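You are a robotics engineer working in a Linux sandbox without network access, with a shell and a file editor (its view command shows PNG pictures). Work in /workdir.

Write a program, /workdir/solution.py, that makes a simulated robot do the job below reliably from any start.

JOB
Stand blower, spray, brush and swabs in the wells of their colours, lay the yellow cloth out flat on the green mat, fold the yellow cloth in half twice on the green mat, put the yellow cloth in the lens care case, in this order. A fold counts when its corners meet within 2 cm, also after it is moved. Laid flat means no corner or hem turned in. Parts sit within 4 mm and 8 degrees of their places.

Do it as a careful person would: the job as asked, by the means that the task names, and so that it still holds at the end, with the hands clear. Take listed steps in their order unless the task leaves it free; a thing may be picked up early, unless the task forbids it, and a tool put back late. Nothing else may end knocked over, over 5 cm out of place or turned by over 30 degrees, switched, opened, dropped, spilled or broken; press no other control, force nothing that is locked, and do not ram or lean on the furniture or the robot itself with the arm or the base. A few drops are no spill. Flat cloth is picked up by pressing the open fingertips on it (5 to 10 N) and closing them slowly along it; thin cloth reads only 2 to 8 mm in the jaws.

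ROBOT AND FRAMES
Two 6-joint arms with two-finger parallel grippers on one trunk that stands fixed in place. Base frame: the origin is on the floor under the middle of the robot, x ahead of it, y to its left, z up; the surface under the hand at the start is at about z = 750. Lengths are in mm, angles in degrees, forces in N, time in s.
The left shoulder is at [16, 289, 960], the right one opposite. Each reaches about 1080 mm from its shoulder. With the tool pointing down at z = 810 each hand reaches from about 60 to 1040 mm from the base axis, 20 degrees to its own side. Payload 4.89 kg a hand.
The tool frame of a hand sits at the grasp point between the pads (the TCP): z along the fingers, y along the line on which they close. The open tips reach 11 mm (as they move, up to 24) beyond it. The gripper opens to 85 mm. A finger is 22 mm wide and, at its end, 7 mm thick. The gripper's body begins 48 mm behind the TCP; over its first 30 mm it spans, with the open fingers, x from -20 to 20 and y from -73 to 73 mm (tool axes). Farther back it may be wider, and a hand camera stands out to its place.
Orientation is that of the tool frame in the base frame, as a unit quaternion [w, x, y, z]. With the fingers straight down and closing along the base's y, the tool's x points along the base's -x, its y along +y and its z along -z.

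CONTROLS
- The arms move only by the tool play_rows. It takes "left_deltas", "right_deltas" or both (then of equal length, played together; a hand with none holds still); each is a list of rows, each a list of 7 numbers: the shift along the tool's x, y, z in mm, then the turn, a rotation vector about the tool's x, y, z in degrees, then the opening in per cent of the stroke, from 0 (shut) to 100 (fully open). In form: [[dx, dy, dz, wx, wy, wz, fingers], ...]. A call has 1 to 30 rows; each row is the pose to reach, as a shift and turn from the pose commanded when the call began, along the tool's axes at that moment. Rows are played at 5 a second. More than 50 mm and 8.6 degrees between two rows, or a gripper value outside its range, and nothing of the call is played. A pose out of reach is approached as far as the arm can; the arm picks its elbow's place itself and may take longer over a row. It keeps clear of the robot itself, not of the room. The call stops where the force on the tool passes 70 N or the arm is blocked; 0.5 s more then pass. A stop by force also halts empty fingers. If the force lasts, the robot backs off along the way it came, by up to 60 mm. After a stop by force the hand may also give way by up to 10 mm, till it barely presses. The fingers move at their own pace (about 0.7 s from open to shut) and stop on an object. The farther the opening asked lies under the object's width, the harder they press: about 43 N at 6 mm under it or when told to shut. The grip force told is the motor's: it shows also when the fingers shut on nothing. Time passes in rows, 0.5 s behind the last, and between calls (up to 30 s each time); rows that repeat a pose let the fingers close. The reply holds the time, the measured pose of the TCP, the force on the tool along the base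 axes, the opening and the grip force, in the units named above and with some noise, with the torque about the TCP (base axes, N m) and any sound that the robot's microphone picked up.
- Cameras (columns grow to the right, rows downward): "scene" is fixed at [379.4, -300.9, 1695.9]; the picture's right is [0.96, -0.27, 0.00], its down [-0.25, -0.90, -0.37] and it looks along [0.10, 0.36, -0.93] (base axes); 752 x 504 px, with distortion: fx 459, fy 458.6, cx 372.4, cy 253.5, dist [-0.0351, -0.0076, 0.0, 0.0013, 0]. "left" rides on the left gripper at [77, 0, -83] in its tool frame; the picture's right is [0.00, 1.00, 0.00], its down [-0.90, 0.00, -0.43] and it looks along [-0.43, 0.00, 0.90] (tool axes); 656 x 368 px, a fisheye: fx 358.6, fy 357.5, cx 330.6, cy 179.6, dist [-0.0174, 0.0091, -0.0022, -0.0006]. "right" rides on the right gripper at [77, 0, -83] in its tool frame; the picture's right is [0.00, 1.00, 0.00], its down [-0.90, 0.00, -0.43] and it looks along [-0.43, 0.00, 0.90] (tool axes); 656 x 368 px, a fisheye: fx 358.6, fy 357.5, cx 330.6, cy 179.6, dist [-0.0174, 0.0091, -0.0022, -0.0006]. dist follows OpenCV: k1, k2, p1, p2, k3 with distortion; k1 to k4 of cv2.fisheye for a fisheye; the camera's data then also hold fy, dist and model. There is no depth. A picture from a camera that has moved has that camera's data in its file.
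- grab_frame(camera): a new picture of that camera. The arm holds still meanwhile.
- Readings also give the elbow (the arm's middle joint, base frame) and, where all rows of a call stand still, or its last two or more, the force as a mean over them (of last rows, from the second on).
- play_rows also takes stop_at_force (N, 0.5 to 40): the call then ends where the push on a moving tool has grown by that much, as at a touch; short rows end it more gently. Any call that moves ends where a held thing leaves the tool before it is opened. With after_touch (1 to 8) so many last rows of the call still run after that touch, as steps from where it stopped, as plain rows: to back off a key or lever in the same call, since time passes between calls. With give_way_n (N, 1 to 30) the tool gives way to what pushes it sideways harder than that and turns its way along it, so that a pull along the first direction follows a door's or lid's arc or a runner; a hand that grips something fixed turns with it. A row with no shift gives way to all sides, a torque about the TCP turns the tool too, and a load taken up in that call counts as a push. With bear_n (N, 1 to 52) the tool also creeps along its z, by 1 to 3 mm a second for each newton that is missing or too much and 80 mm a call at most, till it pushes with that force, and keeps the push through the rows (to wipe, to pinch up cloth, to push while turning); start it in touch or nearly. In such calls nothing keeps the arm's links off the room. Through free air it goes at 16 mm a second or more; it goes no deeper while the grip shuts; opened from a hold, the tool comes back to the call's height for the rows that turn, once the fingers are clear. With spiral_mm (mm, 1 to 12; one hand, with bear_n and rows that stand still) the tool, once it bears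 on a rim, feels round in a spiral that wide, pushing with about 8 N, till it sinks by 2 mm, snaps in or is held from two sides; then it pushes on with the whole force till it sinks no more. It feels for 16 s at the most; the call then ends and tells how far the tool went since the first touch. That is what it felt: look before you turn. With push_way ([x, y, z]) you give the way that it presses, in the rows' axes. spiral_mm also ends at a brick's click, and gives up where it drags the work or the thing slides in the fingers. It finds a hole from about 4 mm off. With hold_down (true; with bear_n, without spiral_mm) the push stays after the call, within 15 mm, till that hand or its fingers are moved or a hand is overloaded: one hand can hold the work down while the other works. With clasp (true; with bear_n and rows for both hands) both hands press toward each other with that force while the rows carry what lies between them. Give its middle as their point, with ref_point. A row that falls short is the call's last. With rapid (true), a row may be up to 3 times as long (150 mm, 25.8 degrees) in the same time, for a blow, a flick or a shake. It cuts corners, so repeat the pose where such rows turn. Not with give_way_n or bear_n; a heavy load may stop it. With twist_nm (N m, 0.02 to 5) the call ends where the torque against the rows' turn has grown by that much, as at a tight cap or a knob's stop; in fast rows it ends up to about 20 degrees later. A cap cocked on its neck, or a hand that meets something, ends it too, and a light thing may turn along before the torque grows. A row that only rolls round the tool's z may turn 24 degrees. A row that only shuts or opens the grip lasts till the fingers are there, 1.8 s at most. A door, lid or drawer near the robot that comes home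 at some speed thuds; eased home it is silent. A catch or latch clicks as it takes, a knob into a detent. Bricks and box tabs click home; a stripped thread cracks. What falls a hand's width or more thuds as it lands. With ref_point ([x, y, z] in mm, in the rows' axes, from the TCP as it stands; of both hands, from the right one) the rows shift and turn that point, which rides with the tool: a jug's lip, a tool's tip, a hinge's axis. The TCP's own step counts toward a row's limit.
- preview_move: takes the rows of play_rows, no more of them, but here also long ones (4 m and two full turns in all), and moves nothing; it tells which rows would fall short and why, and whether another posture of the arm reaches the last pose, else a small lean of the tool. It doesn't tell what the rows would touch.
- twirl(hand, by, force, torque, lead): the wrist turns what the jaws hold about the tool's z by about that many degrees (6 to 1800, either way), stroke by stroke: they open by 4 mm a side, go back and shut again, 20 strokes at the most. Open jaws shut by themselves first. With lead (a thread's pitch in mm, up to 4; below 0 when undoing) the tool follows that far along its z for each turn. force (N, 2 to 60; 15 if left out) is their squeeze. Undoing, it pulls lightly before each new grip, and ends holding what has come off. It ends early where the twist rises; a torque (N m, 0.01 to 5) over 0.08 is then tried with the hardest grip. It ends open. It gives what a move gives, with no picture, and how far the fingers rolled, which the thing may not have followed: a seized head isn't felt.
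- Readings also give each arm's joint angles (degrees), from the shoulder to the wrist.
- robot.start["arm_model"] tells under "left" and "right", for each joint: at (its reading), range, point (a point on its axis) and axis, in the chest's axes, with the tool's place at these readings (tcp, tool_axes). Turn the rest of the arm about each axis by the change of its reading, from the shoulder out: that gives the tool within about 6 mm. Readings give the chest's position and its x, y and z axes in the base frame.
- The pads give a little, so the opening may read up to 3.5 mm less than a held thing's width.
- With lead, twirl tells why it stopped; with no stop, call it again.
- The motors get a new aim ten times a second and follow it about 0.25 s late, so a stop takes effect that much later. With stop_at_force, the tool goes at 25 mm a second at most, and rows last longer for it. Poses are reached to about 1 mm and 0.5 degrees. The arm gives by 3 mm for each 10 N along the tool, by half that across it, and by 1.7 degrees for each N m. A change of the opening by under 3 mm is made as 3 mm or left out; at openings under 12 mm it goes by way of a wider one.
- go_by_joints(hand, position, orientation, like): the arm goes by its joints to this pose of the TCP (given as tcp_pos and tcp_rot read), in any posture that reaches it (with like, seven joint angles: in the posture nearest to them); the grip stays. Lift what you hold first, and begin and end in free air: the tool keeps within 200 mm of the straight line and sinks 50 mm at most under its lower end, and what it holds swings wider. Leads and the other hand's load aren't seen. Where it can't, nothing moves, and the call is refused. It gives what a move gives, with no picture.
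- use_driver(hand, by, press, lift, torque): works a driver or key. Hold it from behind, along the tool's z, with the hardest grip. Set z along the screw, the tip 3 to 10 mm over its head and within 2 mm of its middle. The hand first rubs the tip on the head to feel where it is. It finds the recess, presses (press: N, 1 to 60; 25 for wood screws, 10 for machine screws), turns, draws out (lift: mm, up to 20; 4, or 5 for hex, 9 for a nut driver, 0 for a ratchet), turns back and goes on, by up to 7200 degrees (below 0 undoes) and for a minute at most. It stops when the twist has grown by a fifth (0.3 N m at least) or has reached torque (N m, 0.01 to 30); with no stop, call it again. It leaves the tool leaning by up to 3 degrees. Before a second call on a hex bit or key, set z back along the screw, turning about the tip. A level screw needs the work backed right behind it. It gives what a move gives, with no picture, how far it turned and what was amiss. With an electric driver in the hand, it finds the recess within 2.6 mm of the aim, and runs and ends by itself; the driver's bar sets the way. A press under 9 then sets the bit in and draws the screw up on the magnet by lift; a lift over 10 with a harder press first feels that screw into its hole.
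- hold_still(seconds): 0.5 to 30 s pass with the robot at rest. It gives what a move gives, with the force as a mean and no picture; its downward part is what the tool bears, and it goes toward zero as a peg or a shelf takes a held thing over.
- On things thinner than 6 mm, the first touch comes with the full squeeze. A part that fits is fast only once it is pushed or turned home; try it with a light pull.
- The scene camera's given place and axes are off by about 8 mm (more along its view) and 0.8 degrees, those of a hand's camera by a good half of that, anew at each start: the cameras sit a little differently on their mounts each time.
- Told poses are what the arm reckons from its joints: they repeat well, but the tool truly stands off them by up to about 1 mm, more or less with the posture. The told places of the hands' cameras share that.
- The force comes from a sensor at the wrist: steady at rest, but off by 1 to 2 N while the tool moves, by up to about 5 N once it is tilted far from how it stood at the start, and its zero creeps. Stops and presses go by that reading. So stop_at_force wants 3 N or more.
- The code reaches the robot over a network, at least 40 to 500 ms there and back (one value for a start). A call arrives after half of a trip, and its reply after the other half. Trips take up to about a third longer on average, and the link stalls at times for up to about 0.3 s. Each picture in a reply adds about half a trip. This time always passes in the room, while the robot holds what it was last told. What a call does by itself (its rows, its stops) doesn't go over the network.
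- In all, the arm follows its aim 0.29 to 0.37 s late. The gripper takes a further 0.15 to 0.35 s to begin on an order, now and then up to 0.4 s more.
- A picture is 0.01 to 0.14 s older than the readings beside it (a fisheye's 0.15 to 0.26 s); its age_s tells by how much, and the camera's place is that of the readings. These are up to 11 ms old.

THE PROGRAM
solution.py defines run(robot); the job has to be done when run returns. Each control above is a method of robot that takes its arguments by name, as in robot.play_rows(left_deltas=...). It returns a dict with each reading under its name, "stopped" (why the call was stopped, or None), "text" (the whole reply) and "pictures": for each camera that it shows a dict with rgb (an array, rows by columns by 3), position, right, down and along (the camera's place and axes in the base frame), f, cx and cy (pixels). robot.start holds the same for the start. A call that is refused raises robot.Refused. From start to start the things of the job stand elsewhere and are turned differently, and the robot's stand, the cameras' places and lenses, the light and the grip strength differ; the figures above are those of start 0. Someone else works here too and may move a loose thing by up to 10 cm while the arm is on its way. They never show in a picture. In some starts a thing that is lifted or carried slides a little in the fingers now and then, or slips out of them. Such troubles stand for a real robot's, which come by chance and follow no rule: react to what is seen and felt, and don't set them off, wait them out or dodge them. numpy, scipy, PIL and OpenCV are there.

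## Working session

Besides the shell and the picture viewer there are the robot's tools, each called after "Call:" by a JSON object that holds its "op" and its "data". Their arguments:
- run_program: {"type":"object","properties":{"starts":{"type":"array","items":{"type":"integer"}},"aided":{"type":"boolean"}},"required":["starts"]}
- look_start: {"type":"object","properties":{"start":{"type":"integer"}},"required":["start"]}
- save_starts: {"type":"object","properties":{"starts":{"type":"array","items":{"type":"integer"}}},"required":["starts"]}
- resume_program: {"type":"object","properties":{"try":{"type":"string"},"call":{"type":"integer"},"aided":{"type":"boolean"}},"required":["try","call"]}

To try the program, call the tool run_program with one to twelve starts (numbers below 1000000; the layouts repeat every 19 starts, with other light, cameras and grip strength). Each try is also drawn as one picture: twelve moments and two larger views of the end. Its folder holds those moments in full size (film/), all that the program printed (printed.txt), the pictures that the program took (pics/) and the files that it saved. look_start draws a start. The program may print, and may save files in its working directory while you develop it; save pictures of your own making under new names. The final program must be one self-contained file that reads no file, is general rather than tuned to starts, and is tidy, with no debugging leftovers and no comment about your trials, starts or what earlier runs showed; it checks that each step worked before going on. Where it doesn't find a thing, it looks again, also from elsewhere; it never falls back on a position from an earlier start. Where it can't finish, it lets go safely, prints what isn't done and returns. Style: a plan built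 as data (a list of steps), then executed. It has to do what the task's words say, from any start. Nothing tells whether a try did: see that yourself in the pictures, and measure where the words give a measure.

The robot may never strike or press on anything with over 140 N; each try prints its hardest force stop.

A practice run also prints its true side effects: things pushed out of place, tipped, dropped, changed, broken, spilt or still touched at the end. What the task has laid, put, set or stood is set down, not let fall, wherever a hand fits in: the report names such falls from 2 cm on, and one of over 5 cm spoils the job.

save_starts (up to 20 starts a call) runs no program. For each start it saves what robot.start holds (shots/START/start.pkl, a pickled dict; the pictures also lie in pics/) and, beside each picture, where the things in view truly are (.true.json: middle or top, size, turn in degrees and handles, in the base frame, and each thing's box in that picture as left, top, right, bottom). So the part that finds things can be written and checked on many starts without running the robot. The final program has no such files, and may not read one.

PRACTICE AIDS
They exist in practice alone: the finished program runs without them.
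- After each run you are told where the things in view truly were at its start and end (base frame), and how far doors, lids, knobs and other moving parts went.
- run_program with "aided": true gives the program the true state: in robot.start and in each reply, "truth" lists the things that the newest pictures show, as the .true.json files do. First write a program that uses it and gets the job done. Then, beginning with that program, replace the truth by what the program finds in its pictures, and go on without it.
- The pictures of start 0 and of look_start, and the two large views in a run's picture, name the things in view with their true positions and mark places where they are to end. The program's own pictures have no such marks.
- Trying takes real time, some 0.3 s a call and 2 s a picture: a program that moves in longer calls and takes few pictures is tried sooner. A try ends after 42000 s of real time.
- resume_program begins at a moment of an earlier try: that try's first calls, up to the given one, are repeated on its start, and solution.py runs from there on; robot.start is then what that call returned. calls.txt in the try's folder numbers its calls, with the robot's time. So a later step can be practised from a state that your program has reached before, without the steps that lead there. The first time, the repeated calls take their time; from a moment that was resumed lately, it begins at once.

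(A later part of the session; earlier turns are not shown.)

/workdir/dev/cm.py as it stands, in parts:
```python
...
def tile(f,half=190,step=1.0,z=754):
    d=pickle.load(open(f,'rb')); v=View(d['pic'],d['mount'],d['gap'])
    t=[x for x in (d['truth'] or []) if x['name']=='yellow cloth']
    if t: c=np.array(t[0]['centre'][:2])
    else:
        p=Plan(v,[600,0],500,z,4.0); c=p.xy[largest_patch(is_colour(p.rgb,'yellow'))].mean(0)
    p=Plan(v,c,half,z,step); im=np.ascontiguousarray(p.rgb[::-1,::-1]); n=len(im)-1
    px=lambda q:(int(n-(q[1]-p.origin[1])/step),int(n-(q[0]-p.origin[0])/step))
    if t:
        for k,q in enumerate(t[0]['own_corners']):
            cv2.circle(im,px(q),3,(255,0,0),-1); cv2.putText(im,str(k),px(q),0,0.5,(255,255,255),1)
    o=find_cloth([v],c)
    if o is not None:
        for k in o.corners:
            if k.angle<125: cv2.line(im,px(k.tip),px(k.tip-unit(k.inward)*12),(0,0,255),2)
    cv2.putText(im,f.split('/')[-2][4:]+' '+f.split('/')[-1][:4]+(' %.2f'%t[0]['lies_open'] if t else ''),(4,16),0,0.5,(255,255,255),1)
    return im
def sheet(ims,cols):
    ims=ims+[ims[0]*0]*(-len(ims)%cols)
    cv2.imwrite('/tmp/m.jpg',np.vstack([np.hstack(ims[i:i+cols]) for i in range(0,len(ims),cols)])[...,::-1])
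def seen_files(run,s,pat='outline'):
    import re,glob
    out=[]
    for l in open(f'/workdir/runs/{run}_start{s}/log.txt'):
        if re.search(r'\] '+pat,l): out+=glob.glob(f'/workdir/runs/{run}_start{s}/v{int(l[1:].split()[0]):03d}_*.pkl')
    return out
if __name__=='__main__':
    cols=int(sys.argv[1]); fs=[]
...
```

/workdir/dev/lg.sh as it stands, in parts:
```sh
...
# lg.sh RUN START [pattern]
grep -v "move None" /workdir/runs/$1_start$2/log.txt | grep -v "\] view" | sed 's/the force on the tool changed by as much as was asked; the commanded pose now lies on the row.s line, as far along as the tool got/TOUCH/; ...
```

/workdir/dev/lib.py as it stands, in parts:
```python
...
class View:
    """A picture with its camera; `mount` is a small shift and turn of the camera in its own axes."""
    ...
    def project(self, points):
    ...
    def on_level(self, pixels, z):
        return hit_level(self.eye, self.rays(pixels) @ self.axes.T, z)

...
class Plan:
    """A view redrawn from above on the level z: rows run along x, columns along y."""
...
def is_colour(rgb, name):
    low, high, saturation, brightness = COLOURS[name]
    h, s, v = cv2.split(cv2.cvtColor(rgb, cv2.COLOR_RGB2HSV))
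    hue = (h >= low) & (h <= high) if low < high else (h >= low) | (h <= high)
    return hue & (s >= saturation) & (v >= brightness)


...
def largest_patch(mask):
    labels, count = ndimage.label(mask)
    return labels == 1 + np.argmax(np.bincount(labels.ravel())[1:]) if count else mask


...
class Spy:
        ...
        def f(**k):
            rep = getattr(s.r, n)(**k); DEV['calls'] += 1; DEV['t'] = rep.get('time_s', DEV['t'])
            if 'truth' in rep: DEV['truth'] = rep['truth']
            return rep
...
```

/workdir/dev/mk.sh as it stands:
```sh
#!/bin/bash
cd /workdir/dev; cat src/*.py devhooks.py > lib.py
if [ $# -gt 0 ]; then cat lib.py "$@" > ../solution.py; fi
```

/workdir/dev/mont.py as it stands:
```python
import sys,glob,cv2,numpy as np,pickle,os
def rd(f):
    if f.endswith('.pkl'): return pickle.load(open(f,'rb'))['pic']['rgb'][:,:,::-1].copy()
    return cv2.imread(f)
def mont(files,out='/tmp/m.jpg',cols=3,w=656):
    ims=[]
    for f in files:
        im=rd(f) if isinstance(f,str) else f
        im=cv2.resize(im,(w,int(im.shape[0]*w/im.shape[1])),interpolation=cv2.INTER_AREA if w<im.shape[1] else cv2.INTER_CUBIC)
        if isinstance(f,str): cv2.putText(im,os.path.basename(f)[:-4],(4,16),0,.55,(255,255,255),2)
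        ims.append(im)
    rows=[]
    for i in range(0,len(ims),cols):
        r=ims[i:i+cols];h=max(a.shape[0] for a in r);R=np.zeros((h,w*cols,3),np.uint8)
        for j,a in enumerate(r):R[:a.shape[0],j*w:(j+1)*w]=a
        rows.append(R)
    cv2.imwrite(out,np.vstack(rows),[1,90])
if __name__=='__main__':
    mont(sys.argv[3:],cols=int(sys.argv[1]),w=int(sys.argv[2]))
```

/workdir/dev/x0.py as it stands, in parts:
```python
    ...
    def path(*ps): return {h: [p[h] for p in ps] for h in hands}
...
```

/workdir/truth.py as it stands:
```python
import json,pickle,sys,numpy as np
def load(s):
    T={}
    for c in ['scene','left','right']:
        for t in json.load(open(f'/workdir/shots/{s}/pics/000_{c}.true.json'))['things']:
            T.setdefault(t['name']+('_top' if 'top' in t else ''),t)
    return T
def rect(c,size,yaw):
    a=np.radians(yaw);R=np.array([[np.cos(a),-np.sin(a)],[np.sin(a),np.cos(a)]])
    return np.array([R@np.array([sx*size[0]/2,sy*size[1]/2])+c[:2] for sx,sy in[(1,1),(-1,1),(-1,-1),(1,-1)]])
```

View /tmp/m.jpg

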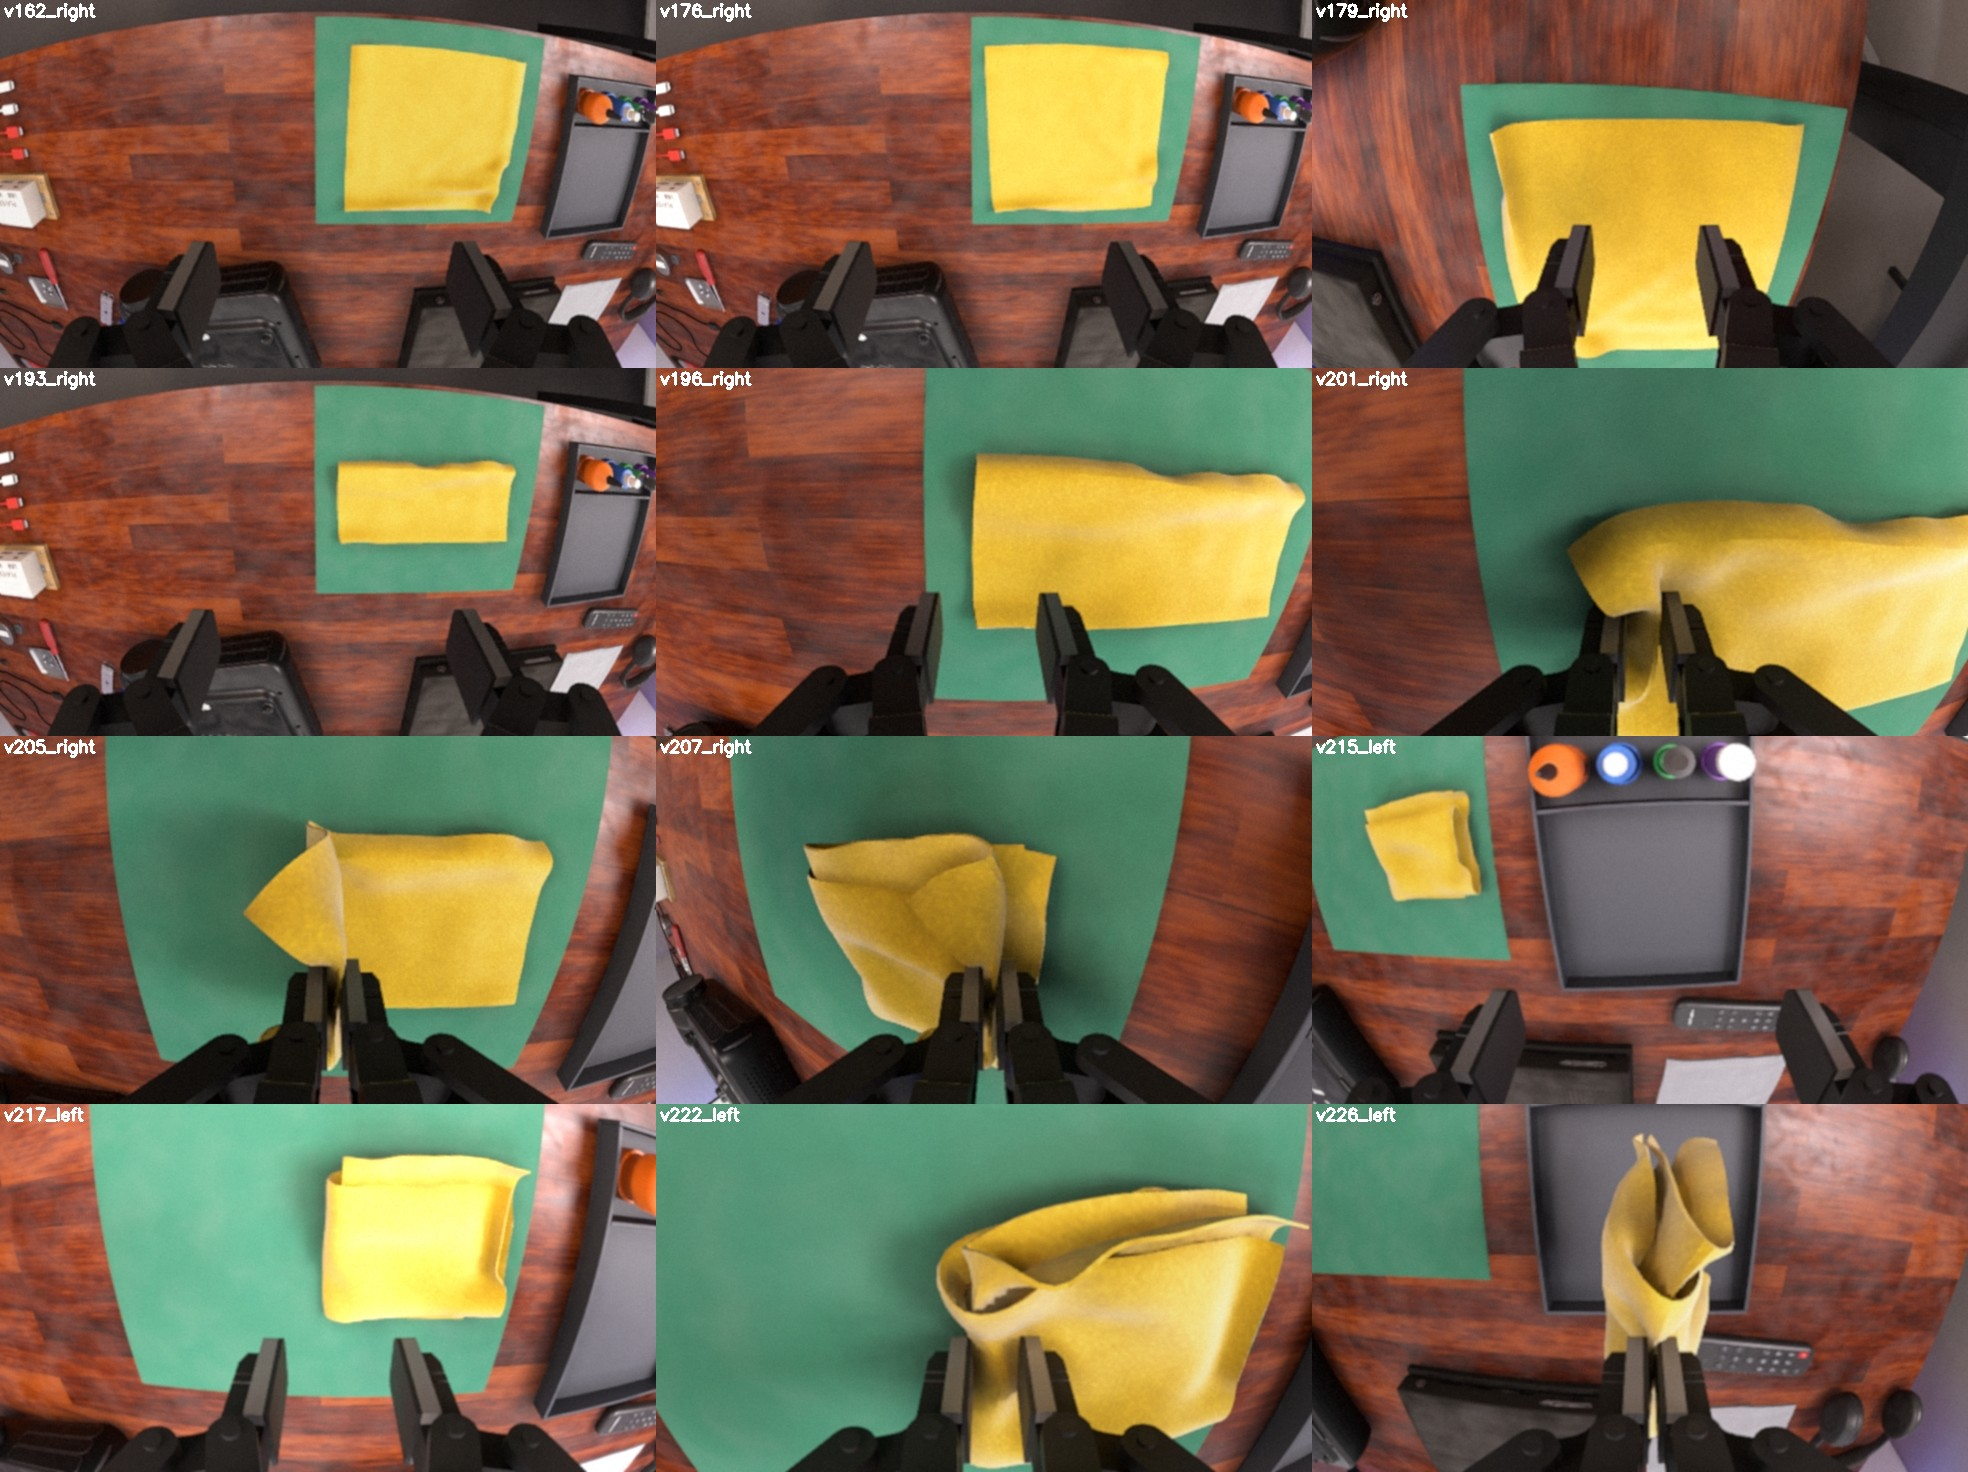

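```bash
cd /workdir; dev/mk.sh; cat > dev/cz.py <<'E'
# cz.py COLS HALF STEP run:start:from:to | files : contrast-stretched top views with true corners (z in label)
import sys; sys.path.insert(0,'/workdir/dev')
from cm import *
def tile2(f,half,step):
    d=pickle.load(open(f,'rb')); v=View(d['pic'],d['mount'],d['gap'])
    t=[x for x in (d['truth'] or []) if x['name']=='yellow cloth']
    p=Plan(v,[600,0],500,754,4.0); c=p.xy[largest_patch(is_colour(p.rgb,'yellow'))].mean(0)
    p=Plan(v,c,half,754,step); y=is_colour(p.rgb,'yellow'); g=p.rgb[...,1].astype(float); m=np.median(g[y]); s=np.clip(150+(g/m-1)*420,0,255)
    im=np.where(y[...,None],np.dstack([s,s,s*0.6]),p.rgb*0.45).astype(np.uint8)
    im=np.ascontiguousarray(im[::-1,::-1]); n=len(im)-1
    px=lambda q:(int(n-(q[1]-p.origin[1])/step),int(n-(q[0]-p.origin[0])/step))
    if t:
        for k,q in enumerate(t[0]['own_corners']):
            q2=v.on_level(v.project(np.array([q],float)),754)[0]
            cv2.circle(im,px(q2),2,(255,0,0),-1); cv2.putText(im,f'{q[2]-753:.0f}',(px(q2)[0]+3,px(q2)[1]-3),0,0.4,(0,255,255),1)
    cv2.putText(im,f.split('/')[-2][4:]+' '+f.split('/')[-1][:4]+(' %.2f top %d'%(t[0]['lies_open'],t[0]['top_z']-753) if t else ''),(4,12),0,0.42,(255,255,255),1)
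    return im
if __name__=='__main__':
    cols,half,step=int(sys.argv[1]),float(sys.argv[2]),float(sys.argv[3]); fs=[]
    for a in sys.argv[4:]:
        if ':' in a:
            r,s,*k=a.split(':'); f=seen_files(r,s); fs+=f[int(k[0]):(int(k[1]) if len(k)>1 and k[1] else None)] if k else f
        else: fs.append(a)
    sheet([tile2(f,half,step) for f in fs],cols)
E
cd dev; python3 cz.py 5 150 0.9 017:21:3:8 017:68:3:8 017:61:3:8
```

```text
(no output)
```

View /tmp/m.jpg

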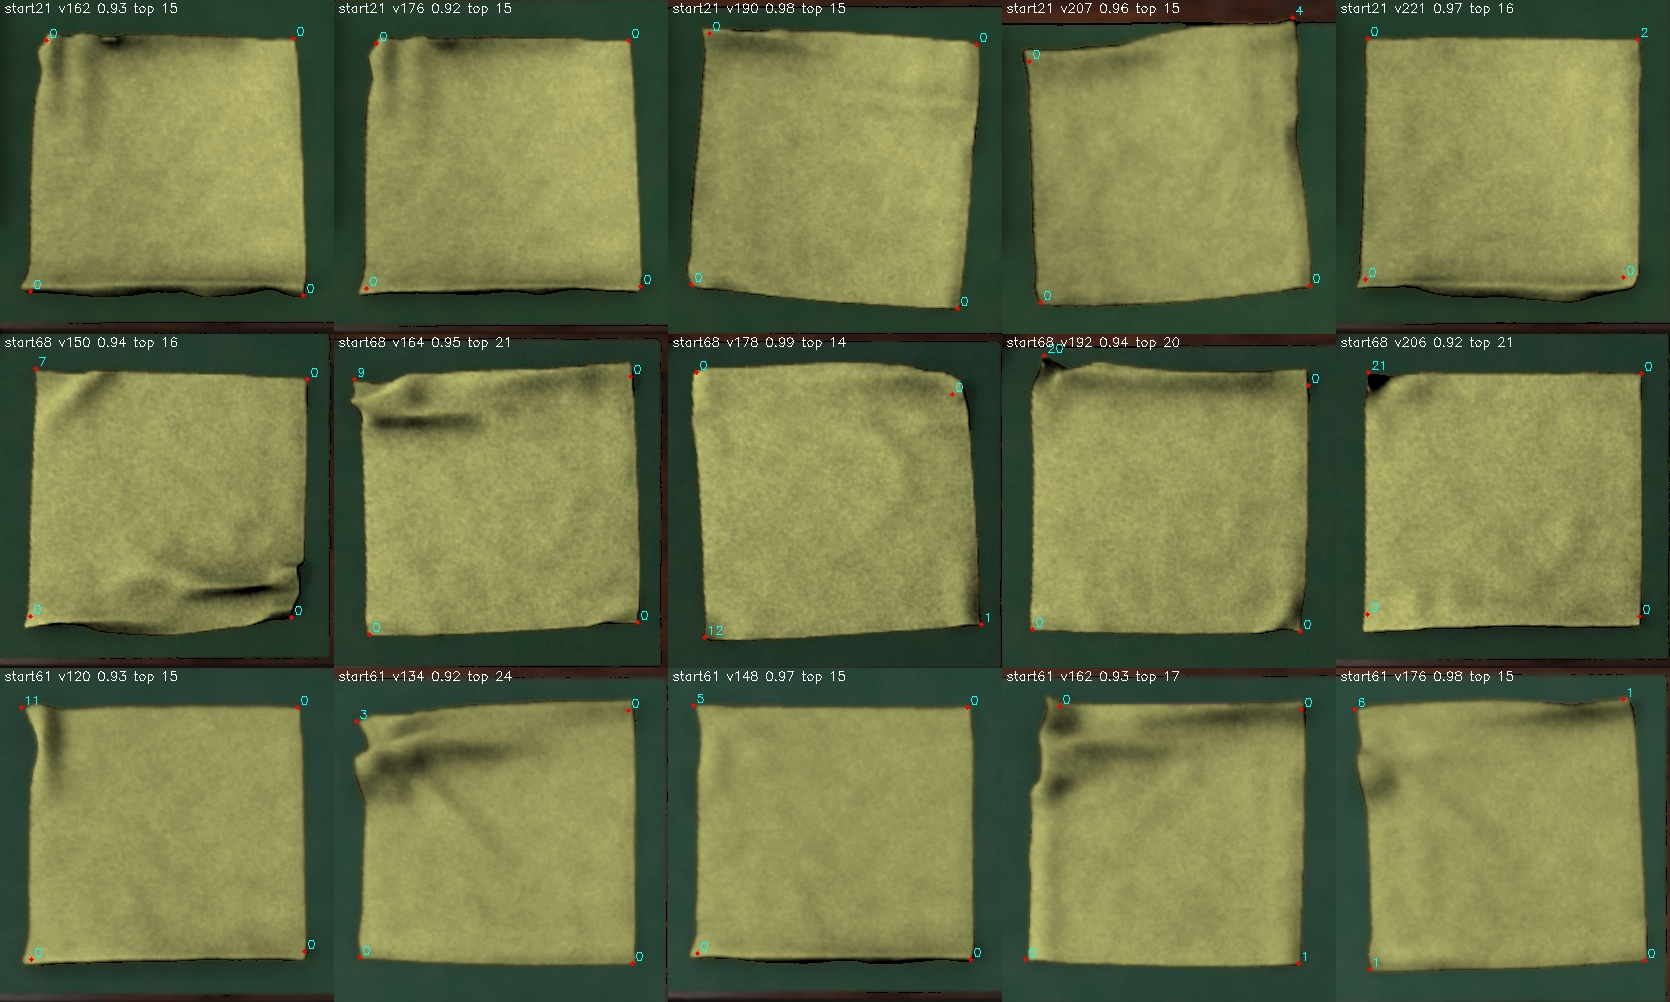

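```bash
cd /workdir; for s in 21 68 61; do echo == $s; grep -E "hems|PINCH" runs/017_start$s/log.txt | sed 's/|[0-9]*\]/]/' | cut -c1-75; done; awk '{n=substr($1,2)+0; if(n>=148&&n<=162)print}' runs/017_start21/log.txt | sed 's/array//g; s/np.float64//g; s/  */ /g' | cut -c1-220
```

```text
== 21
[126 270.0] PINCH [4.1]
[133 283.5] hems [(0.62, -39, 0, [[707, 23], [607, 145]]), (0.59, -16, 180,
[138 302.2] PINCH [2.4, 8.4]
[147 323.3] hems [(2.89, -12, 180, [[485, 142], [537, -99]]), (2.55, -93, 0
[153 346.2] PINCH [2.4, 2.4]
[162 366.1] hems [(2.71, 1, 180, [[472, 178], [465, -69]]), (2.68, 87, 0, [
[167 381.6] PINCH [2.4, 2.4]
[176 401.8] hems [(2.48, 87, 0, [[475, -73], [701, -62]]), (2.46, 0, 0, [[7
[181 420.7] PINCH [2.4, 1.9]
[190 441.4] hems [(2.9, 3, 0, [[707, -78], [720, 162]]), (2.45, -85, 0, [[7
[195 453.1] PINCH [2.4, 8.9]
[207 478.1] hems [(2.88, -3, 180, [[486, 169], [502, -76]]), (2.21, -92, 0,
[212 494.4] PINCH [2.4, 2.7]
[221 515.3] hems [(2.26, 0, 0, [[700, -72], [702, 172]]), (2.24, -88, 0, [[
[226 531.4] PINCH [2.4, 2.4]
== 68
[115 260.1] PINCH [2.3]
[122 274.6] hems [(1.7, 38, 0, [[556, -115], [675, 34]]), (1.27, -58, 0, [[
[127 293.6] PINCH [2.1, 2.3]
[136 315.2] hems [(3.05, -5, 180, [[413, 179], [437, -58]]), (2.58, 85, 0, 
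[141 332.6] PINCH [2.3, 2.3]
[150 354.0] hems [(3.26, 2, 0, [[646, -78], [655, 163]]), (2.51, -87, 0, [[
[155 367.0] PINCH [7.1, 2.3]
[164 390.7] hems [(2.67, 88, 0, [[433, -78], [670, -72]]), (2.42, -91, 180,
[169 411.9] PINCH [2.1, 2.3]
[178 434.5] hems [(2.93, -93, 0, [[664, 178], [421, 162]]), (2.82, -3, 180,
[183 450.9] PINCH [2.8, 2.3]
[192 473.7] hems [(2.95, 0, 180, [[434, 182], [435, -59]]), (2.0, 0, 0, [[6
[197 487.1] PINCH [2.3, 2.3]
[206 508.5] hems [(2.56, 0, 0, [[653, -73], [650, 163]]), (2.48, 89, 0, [[4
[211 522.5] PINCH [2.3, 2.3]
== 61
[85 216.0] PINCH [4.0]
[92 230.4] hems [(1.02, -63, 0, [[615, 94], [428, 186]]), (0.6, -10, 180, [
[97 246.4] PINCH [7.9, 10.3]
[106 271.0] hems [(2.94, 4, 180, [[446, 233], [427, -10]]), (2.37, -1, 0, [
[111 290.4] PINCH [2.4, 2.4]
[120 312.8] hems [(2.94, 0, 0, [[603, -16], [603, 222]]), (2.76, -1, 180, [
[125 327.5] PINCH [2.0, 2.4]
[134 350.9] hems [(3.14, 1, 180, [[388, 223], [382, -24]]), (2.9, 89, 0, [[
[139 369.8] PINCH [2.4, 2.4]
[148 392.1] hems [(2.6, -89, 0, [[604, 224], [375, 225]]), (2.37, 89, 0, [[
[153 411.5] PINCH [2.9, 2.4]
[162 436.1] hems [(2.92, 90, 0, [[381, -7], [618, -10]]), (2.67, -89, 180, 
[167 458.4] PINCH [1.5, 2.4]
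[184 503.5] PINCH [2.9, 2.9]
[148 328.1|1661] move None {} ('left', ([503.1, 129.8, 820.5]), ([-0.2, -0.4, 0.7]), 34.0) ('right', ([547.6, -80.8, 820. ]), ([-0.1, -0.1, 0.6]), 33.5)
[149 329.4|1666] move None {} ('left', ([503.5, 129.9, 782. ]), ([ 0.5, -0.8, 0.4]), 34.0) ('right', ([547.3, -81. , 781.6]), ([ 0.2, -0.1, 0.4]), 33.5)
[150 331.4|1682] move None {'bear_n': 7} ('left', ([504.1, 129.8, 775.9]), ([-0.4, 0.4, 7.2]), 34.3) ('right', ([547.8, -80.8, 776.3]), ([-0.3, -1. , 7.1]), 34.0)
[151 333.9|1709] move stopped in row 4 (right hand): the held thing left the tool; the commanded pose is now the measured one {'bear_n': 7} ('left', ([505. , 130. , 777.4]), ([-0.7, -0.7, 3. ]), 2.4) ('right', ([548. , -
[152 344.8|1831] move None {'bear_n': 7} ('left', ([504.9, 130. , 777.1]), ([-2.5, 0.9, 14.4]), 2.4) ('right', ([548.3, -80.6, 777.4]), ([2.2, 0.5, 7.2]), 2.4)
[153 346.2|1850] move None {} ('left', ([504.6, 129.9, 789.5]), ([ 0.2, -0.6, 0.3]), 2.4) ('right', ([547.3, -81. , 788.8]), ([ 0.1, -0.2, -0.4]), 2.4)
[153 346.2|1850] PINCH [2.4, 2.4]
[154 350.1|1901] move None {} ('left', ([ 652.9, 144.2, 1070.8]), ([ 0.6, -0.6, 1.1]), 2.4) ('right', ([ 652.6, -41.5, 1069.2]), ([-0.2, -0.1, 0. ]), 2.4)
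[155 352.2|1925] move stopped in row 7 (left hand): the force on the tool changed by as much as was asked; the commanded pose now lies on the row's line, as far along as the tool got {'stop_at_force': 3} ('left', ([ 652.
[155 352.2|1925] TAUT 218.1 2.4 2.4
[156 357.7|1991] move None {} ('left', ([485.3, 162.5, 784.2]), ([ 0.3, -2.1, 0.5]), 2.4) ('right', ([484.8, -57.4, 784. ]), ([ 0.3, 0.3, -0.1]), 2.4)
[157 358.7|2003] move None {} ('left', ([485.7, 162.2, 779.9]), ([ 0.7, -0.9, 0.6]), 2.4) ('right', ([484.6, -57.2, 779.3]), ([0.1, 0.9, 0.2]), 2.4)
[158 360.6|2020] move None {} ('left', ([485.6, 162.2, 779.9]), ([ 0.8, -0.5, 0.8]), 40.5) ('right', ([484.7, -57.2, 779.4]), ([-0.1, 0.2, 0.3]), 40.5)
[159 362.0|2024] move None {} ('left', ([486. , 162.4, 849.8]), ([ 0. , -1.1, 0.2]), 40.5) ('right', ([484.5, -57.1, 849.7]), ([-0.3, 0. , -0.1]), 40.5)
[160 366.1|2036] move None {} ('left', ([ 535.9, 182.7, 1117.8]), ([ 0.7, -1.2, 0.4]), 85.3) ('right', ([ 534.9, -77.8, 1117.9]), ([0.3, 0. , 0.2]), 85.3)
[161 366.1|2038] view left
[162 366.1|2040] view right
[162 366.1|2040] TRUE seen [[699, 163, 753], [473, 177, 753], [469, -69, 753], [701, -60, 753]] open 0.93 top 768.0 sides [226.0, 246.0, 232.0, 223.0]
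[162 366.1|2040] outline area 0.94 [586.67 52.86] [236.93 250.02] -0.64 [([465, -69], 77, 1.2, 3), ([701, -60], 93, 0.3, 0), ([704, 164], 99, 1.4, 5), ([472, 178], 92, 1.4, 1)]
[162 366.1|2040] hems [(2.71, 1, 180, [[472, 178], [465, -69]]), (2.68, 87, 0, [[465, -69], [701, -60]]), (2.43, -92, 180, [[465, -69], [701, -60]]), (2.4, 0, 0, [[701, -60], [704, 164]])]
```

```bash
cd /workdir; cat dev/x0.py | head -80; cat dev/x1.py | head -60; cat dev/counter; python3 - <<'E'
import sys; sys.path.insert(0,'/workdir')
from truth import load
for s in range(19):
    T=load(s)
    T=T if isinstance(T,list) else list(T.values()) if isinstance(T,dict) else T
    m=[t for t in T if isinstance(t,dict) and t.get('name')=='green mat']; c=[t for t in T if isinstance(t,dict) and t.get('name')=='lens care case' and 'centre' in t]
    print(s, m and (m[0]['top'],m[0]['yaw']), c and (c[0]['centre'],c[0]['yaw']))
E
```

```text
VAR = (START // 19) % 4
def see(b, tag, hand='right', near=None):
    near = b.on_mat(0, -25) if near is None else near
    b.park(other(hand))
    for h in (1150, 1260):
        v = b.look_at(hand, near, h); o = find_cloth(v, near, 300)
        if o is not None: break
    oc = ct(tag)
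    if o is None: note('no outline'); return None, [], oc
    cs = corners_of(o)
    note('outline', tag, 'area', area_of(o) / CLOTH_SIDE**2, [(c.tip.astype(int).tolist(), int(c.angle), round(c.bend, 1), int(norm(oc[:, :2] - c.tip).min())) for c in cs])
    return o, cs, oc
def pinch(rig, grips, force=7):
    rig.move({h: rig.over(h, g._replace(pos=at(g.pos, MAT_Z + tip_reach(g.gap) + 45)), CLEAR_Z) for h, g in grips.items()})
    rig.move({h: [g._replace(pos=at(g.pos, MAT_Z + tip_reach(g.gap) + 7))] for h, g in grips.items()}, step=20, hold=1)
    rig.move({h: [rig.aim[h]] for h in grips}, hold=2, bear_n=force)
    rig.move({h: [rig.changed(h, gap=g.gap * k / 4) for k in (3, 2, 1, 0)] for h, g in grips.items()}, bear_n=force)
    rig.move({h: [rig.changed(h, 14)] for h in grips}, hold=1)
    note('PINCH', [rig.width(h) for h in grips])
    return all(rig.width(h) > 0.3 for h in grips)
def release(rig, hands, gap, press=False):
    rig.move({h: [rig.changed(h, pos=at(rig.aim[h].pos, MAT_Z + 27))] for h in hands}, step=15)
    if press:
        rig.move({h: [rig.aim[h]] for h in hands}, hold=1, bear_n=4)
        rig.move({h: [rig.changed(h, gap=gap * k / 4) for k in (1, 2, 3, 4)] for h in hands}, bear_n=4)
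    else:
        rig.move({h: [rig.changed(h, gap=gap)] for h in hands}, hold=2)
    rig.move({h: [rig.changed(h, 25), rig.changed(h, 70)] for h in hands}, step=25)
def rect_of(o):
    (cx, cy), (w, h), a = cv2.minAreaRect(o.astype(np.float32))
    if abs(wrap(a, 0, 180)) > 45: w, h, a = h, w, a + 90
    return np.array([cx, cy]), np.array([w, h]), wrap(a, 0, 180)
def drape(b, hands, way, end, hang, gap, press=False):
    """end: where the middle of the grips ends"""
    rig = b.rig
    mid = np.mean([rig.aim[h].pos[:2] for h in hands], axis=0); p0 = {h: rig.aim[h] for h in hands}
    def P(m, z): return {h: p0[h]._replace(pos=at(p0[h].pos[:2] + m - mid, z)) for h in hands}
    def path(*ps): return {h: [p[h] for p in ps] for h in hands}
    top = MAT_Z + 10 + hang + 22
    s = end - way * (hang + 50)
    rig.move(path(P(mid, top), P(s, top)), step=25, hold=3)
    for h in hands: rig.view(h)
    ct('drape hang')
    rig.move(path(P(s + way * 10, top - 15), P(end - way * 35, 800), P(end, 785)), step=15)
    release(rig, hands, gap, press)
def next_variant():
    import fcntl
    with open('/workdir/dev/counter', 'r+') as f:
        fcntl.flock(f, fcntl.LOCK_EX); n = int(f.read()); f.seek(0); f.write(str(n + 1)); f.truncate()
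    note('VARIANT', n); print('variant', n); return n
def scoop(rig, h, hem, inward, gap, inside, tilt, anchored, force=7, yaw=None):
    u = unit(inward)
    xy = hem + u * (inside - gap / 2 - 23 * np.sin(np.radians(tilt)))
    yaw = rig.yaws(h, xy, inward + 90)[0] if yaw is None else yaw
    g = Pose(at(xy, MAT_Z + tip_reach(gap) + 8), yaw, gap, u * tilt)
    rig.go(h, *rig.over(h, g._replace(pos=g.pos + [0, 0, 30]), 840))
    rig.go(h, g, step=20, hold=1)
    rig.go(h, rig.aim[h], hold=2, bear_n=force)
    note('moment', rig.readings[h + '_moment'], rig.aim[h])
    p = rig.aim[h]; rows = []
    if anchored:
        for k in (1, 2, 3, 4):
            rows += [p._replace(pos=p.pos + at(u, 0) * gap / 2 * k / 4, gap=gap * (1 - k / 4)), p._replace(pos=p.pos + at(u, 0) * gap / 2 * k / 4, gap=gap * (1 - k / 4))]
    else:
        rows = [p._replace(gap=gap * k / 4) for k in (3, 2, 1, 0)]
    rig.go(h, *rows, bear_n=force)
    rig.go(h, rig.changed(h, 14), hold=1)
    note('SCOOP', rig.width(h))
20 ([544.0, 60.0, 752.0], -90.0) ([581.0, 244.0, 766.0], -1.0)
1 ([544.0, 10.0, 752.0], -90.0) ([565.0, 178.0, 766.0], 69.0)
2 ([594.0, 60.0, 752.0], -90.0) ([632.0, 308.0, 765.0], 0.0)
3 ([694.0, 60.0, 752.0], -90.0) ([794.0, 278.0, 765.0], 92.0)
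4 ([494.0, 110.0, 752.0], -90.0) ([523.0, 428.0, 764.0], 93.0)
5 ([644.0, 60.0, 752.0], -90.0) ([655.0, 334.0, 765.0], 18.0)
6 ([694.0, 10.0, 752.0], -90.0) ([779.0, 188.0, 766.0], -112.0)
7 ([544.0, 10.0, 752.0], -90.0) ([563.0, 177.0, 766.0], -19.0)
8 ([494.0, 60.0, 752.0], -90.0) ([535.0, 241.0, 766.0], 98.0)
9 ([644.0, 60.0, 752.0], -90.0) ([654.0, 271.0, 766.0], -32.0)
10 ([644.0, 10.0, 752.0], -90.0) ([677.0, 358.0, 764.0], -167.0)
11 ([544.0, 60.0, 752.0], -90.0) ([635.0, 244.0, 766.0], -118.0)
12 ([544.0, 110.0, 752.0], -90.0) ([568.0, 440.0, 764.0], 29.0)
13 ([644.0, 60.0, 752.0], -90.0) ([686.0, 236.0, 766.0], 17.0)
14 ([494.0, 10.0, 752.0], -90.0) ([593.0, 179.0, 766.0], 41.0)
15 ([494.0, 10.0, 752.0], -90.0) ([517.0, 356.0, 764.0], 20.0)
16 ([694.0, 10.0, 752.0], -90.0) ([718.0, 335.0, 764.0], -176.0)
17 ([694.0, 10.0, 752.0], -90.0) ([797.0, 215.0, 765.0], 80.0)
18 ([494.0, 160.0, 752.0], -90.0) ([513.0, 549.0, 764.0], 167.0)
```

View /workdir/runs/017_start61/film/11_645s.png

```text
The path /workdir/runs/017_start61/film/11_645s.png does not exist. Please provide a valid path.
```

```bash
cd /workdir; ls runs/017_start61/film runs/017_start53/film | tr '\n' ' '; python3 dev/mont.py 2 800 $(ls runs/017_start61/film/* | tail -1) $(ls runs/017_start53/film/* | tail -1) $(ls runs/017_start74/film/* | tail -1) runs/017_start53/v005_left.pkl 2>&1 | tail -1; python3 dev/mont.py 2 800 $(ls runs/017_start61/film/* | tail -1) $(ls runs/017_start53/film/* | tail -1) $(ls runs/017_start74/film/* | tail -1) runs/017_start53/pics/004_left.png
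```

```text
runs/017_start53/film: 00_0s.png 01_37s.png 02_75s.png 03_104s.png 04_137s.png 05_174s.png 06_235s.png 07_262s.png 08_306s.png 09_387s.png 10_547s.png 11_638s.png  runs/017_start61/film: 00_0s.png 01_40s.png 02_70s.png 03_96s.png 04_125s.png 05_160s.png 06_206s.png 07_265s.png 08_332s.png 09_416s.png 10_530s.png 11_638s.png FileNotFoundError: [Errno 2] No such file or directory: 'runs/017_start53/v005_left.pkl'
```

View /tmp/m.jpg

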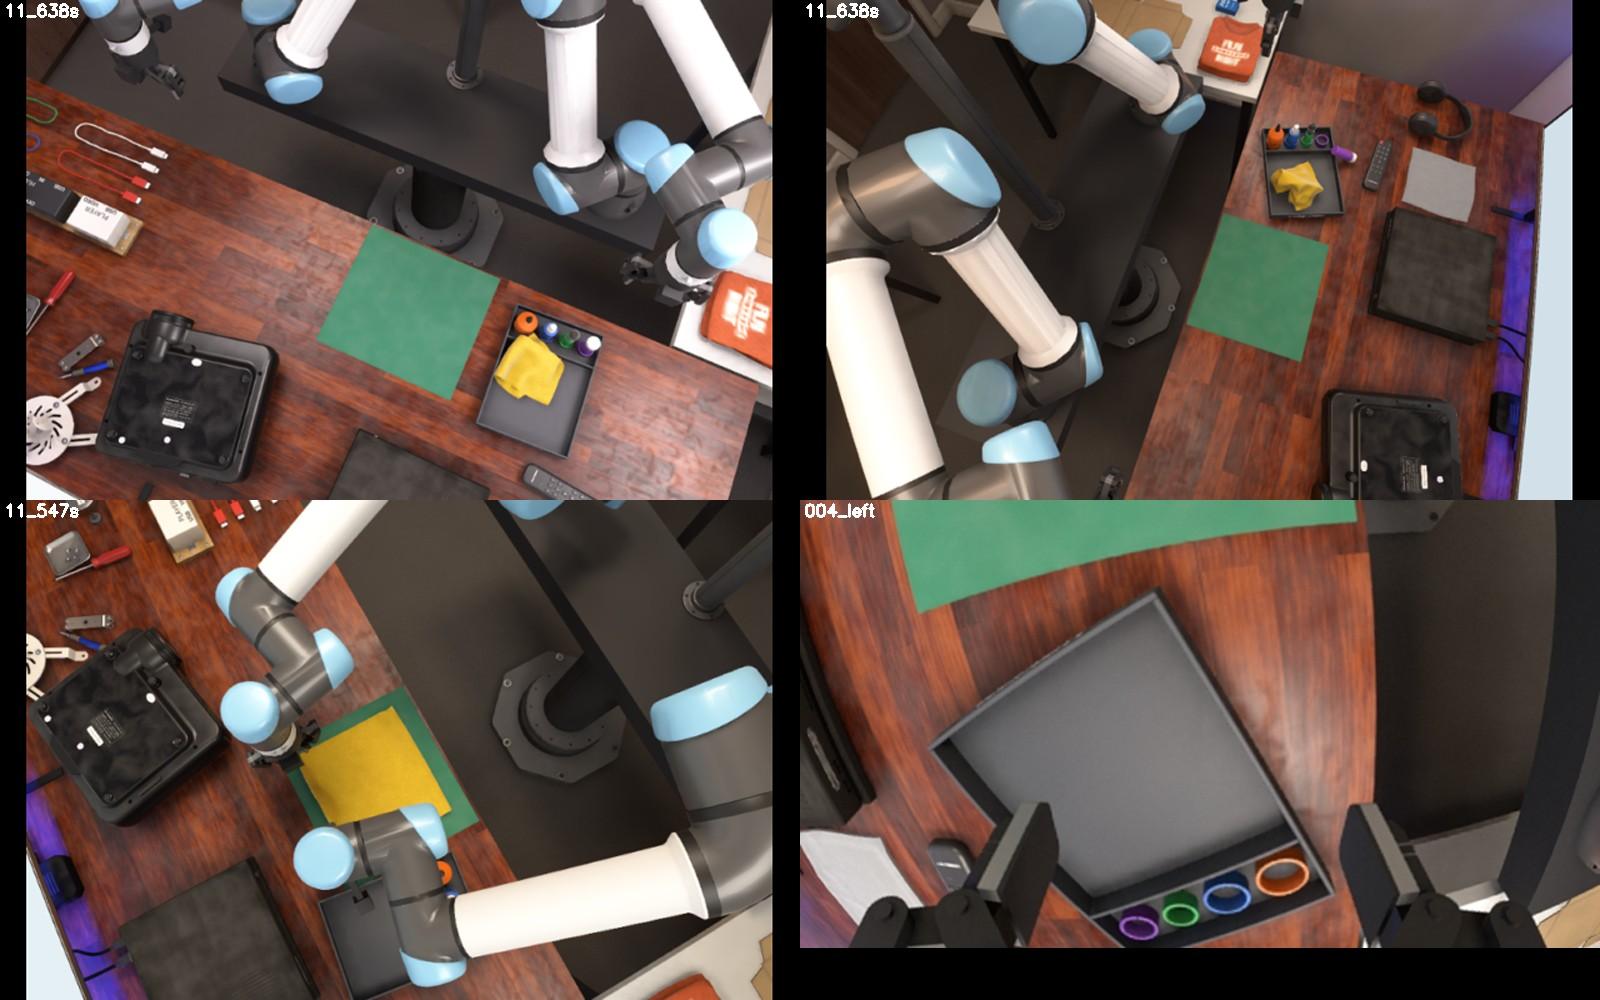

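```bash
cd /workdir; for s in 5 53 61; do echo == $s; sed -n '/DONE fold_once/,$p' runs/017_start$s/log.txt | grep -E "SV|SCOOP|TRUE|BEHIND|goal|outline" | sed 's/|[0-9]*\]/]/; s/\.0//g' | cut -c1-170; done; a(){ ls runs/017_start$1/v*_left.pkl | awk -F'/v' -v lo=$2 -v hi=$3 '{n=$2+0; if(n>=lo&&n<=hi)print}'; }; python3 dev/mont.py 4 492 $(a 5 311 331) $(a 53 247 267) $(a 61 216 236)
```

```text
== 5
[279 634] SV 0
[286 649.4] SCOOP 3.3 3.3
[288 652.3] BEHIND 0
[288 652.3] TRUE arch [[608, 173, 770], [591, 171, 756], [582, 51, 853], [603, 32, 847]] open 0.32 top 857 sides [22, 155, 29, 161]
[288 652.3] goal [599.25 184.8 ] True
[290 656.5] TRUE down [[596, 174, 764], [585, 173, 754], [600, 191, 793], [617, 165, 796]] open 0.25 top 812 sides [15, 45, 31, 39]
[307 671.8] TRUE seen [[596, 175, 762], [583, 173, 755], [599, 208, 760], [615, 197, 772]] open 0.3 top 781 sides [15, 39, 23, 31]
[307 671.8] outline area 0.29 [6509 134.24] [138.   138.78] -4.14 [([582, 72], 103, 1.5, 100), ([713, 73], 101, 3.1, 154), ([723, 191], 95, 4.2, 108), ([598, 206], 84, 1.
[319 697.9] SCOOP 3.3 2.7
[323 706.3] TRUE hang [[623, 386, 764], [624, 405, 756], [628, 429, 756], [643, 421, 758]] open 0.2 top 832 sides [21, 24, 17, 41]
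[330 720.4] TRUE seen [[621, 372, 758], [619, 401, 756], [624, 418, 762], [643, 420, 756]] open 0.18 top 824 sides [29, 19, 20, 53]
[330 720.4] outline area 0.2 [6518 359.12] [126.7  127.62] 43.96 [([676, 294], 114, -0, 95), ([709, 340], 114, -0, 94), ([665, 432], 79, -0.1, 25), ([563, 361], 93, -0, 5
== 53
[227 544.9] SV 2
[234 559.4] SCOOP 7.5 2.7
[236 562.5] BEHIND 0
[236 562.5] TRUE arch [[444, 128, 753], [445, -14, 864], [474, -11, 841], [472, 127, 759]] open 0.31 top 865 sides [180, 37, 161, 29]
[236 562.5] goal [449.29 131.52] True
[238 567.8] TRUE down [[442, 129, 753], [459, 150, 785], [483, 113, 780], [473, 127, 756]] open 0.24 top 802 sides [42, 44, 30, 31]
[243 575.8] TRUE seen [[442, 129, 753], [450, 160, 763], [477, 149, 767], [473, 128, 754]] open 0.29 top 774 sides [34, 29, 25, 31]
[243 575.8] outline area 0.28 [503.43  88.58] [128.16 137.5 ] -2.25 [([436, 26], 94, 0.8, 103), ([565, 19], 85, 1.7, 142), ([566, 150], 97, 1, 89), ([451, 159], 99, 1, 1)
[255 605.3] SCOOP 6.9 2.1
[259 614.6] TRUE hang [[467, 291, 756], [538, 251, 756], [549, 374, 756], [511, 377, 757]] open 0.23 top 846 sides [81, 123, 38, 97]
[266 633.9] TRUE seen [[463, 283, 756], [536, 249, 756], [535, 381, 762], [515, 356, 756]] open 0.22 top 822 sides [81, 132, 33, 90]
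[266 633.9] outline area 0.24 [520.88 304.67] [131.35 133.62] 401 [([437, 300], 110, -0, 30), ([471, 263], 126, -0, 21), ([536, 229], 86, -0.1, 19), ([597, 308], 98, -0.1
== 61
[196 530.1] SV 3
[203 550.9] SCOOP 8.8 4.8
[205 554.2] BEHIND 0
[205 554.2] TRUE arch [[440, 217, 754], [437, 221, 753], [452, 61, 845], [471, 79, 841]] open 0.3 top 854 sides [5, 185, 26, 166]
[205 554.2] goal [443.69 2296] True
[207 559.6] TRUE down [[440, 218, 753], [443, 230, 753], [454, 197, 792], [476, 208, 783]] open 0.22 top 798 sides [12, 52, 26, 48]
[212 567.9] TRUE seen [[440, 218, 753], [440, 230, 753], [442, 252, 769], [467, 244, 761]] open 0.27 top 787 sides [12, 27, 27, 38]
[212 567.9] outline area 0.25 [500.43 184.25] [121.1  135.26] 1.36 [([453, 123], 112, 6.5, 95), ([562, 120], 91, 0.3, 156), ([555, 251], 100, 2.5, 88), ([443, 249], 94, 0
[224 599.1] SCOOP 7.9 2.9
[228 607.3] TRUE hang [[471, 406, 756], [474, 428, 756], [466, 455, 771], [479, 450, 756]] open 0.22 top 837 sides [22, 32, 20, 45]
[239 634.1] TRUE seen [[471, 406, 756], [478, 431, 756], [464, 453, 771], [479, 451, 756]] open 0.25 top 800 sides [26, 30, 21, 46]
[239 634.1] outline area 0.26 [515.78 400.57] [131.63 1436] -11.69 [([444, 375], 129, -0, 40), ([465, 340], 136, -0.1, 65), ([568, 326], 89, -0, 125), ([581, 398], 137, -
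[239 634.1] TRUE seen [[471, 406, 756], [478, 431, 756], [464, 453, 771], [479, 451, 756]] open 0.25 top 800 sides [26, 30, 21, 46]
[239 634.1] outline area 0.26 [515.78 400.57] [131.63 1436] -11.69 [([444, 375], 129, -0, 40), ([465, 340], 136, -0.1, 65), ([568, 326], 89, -0, 125), ([581, 398], 137, -
```

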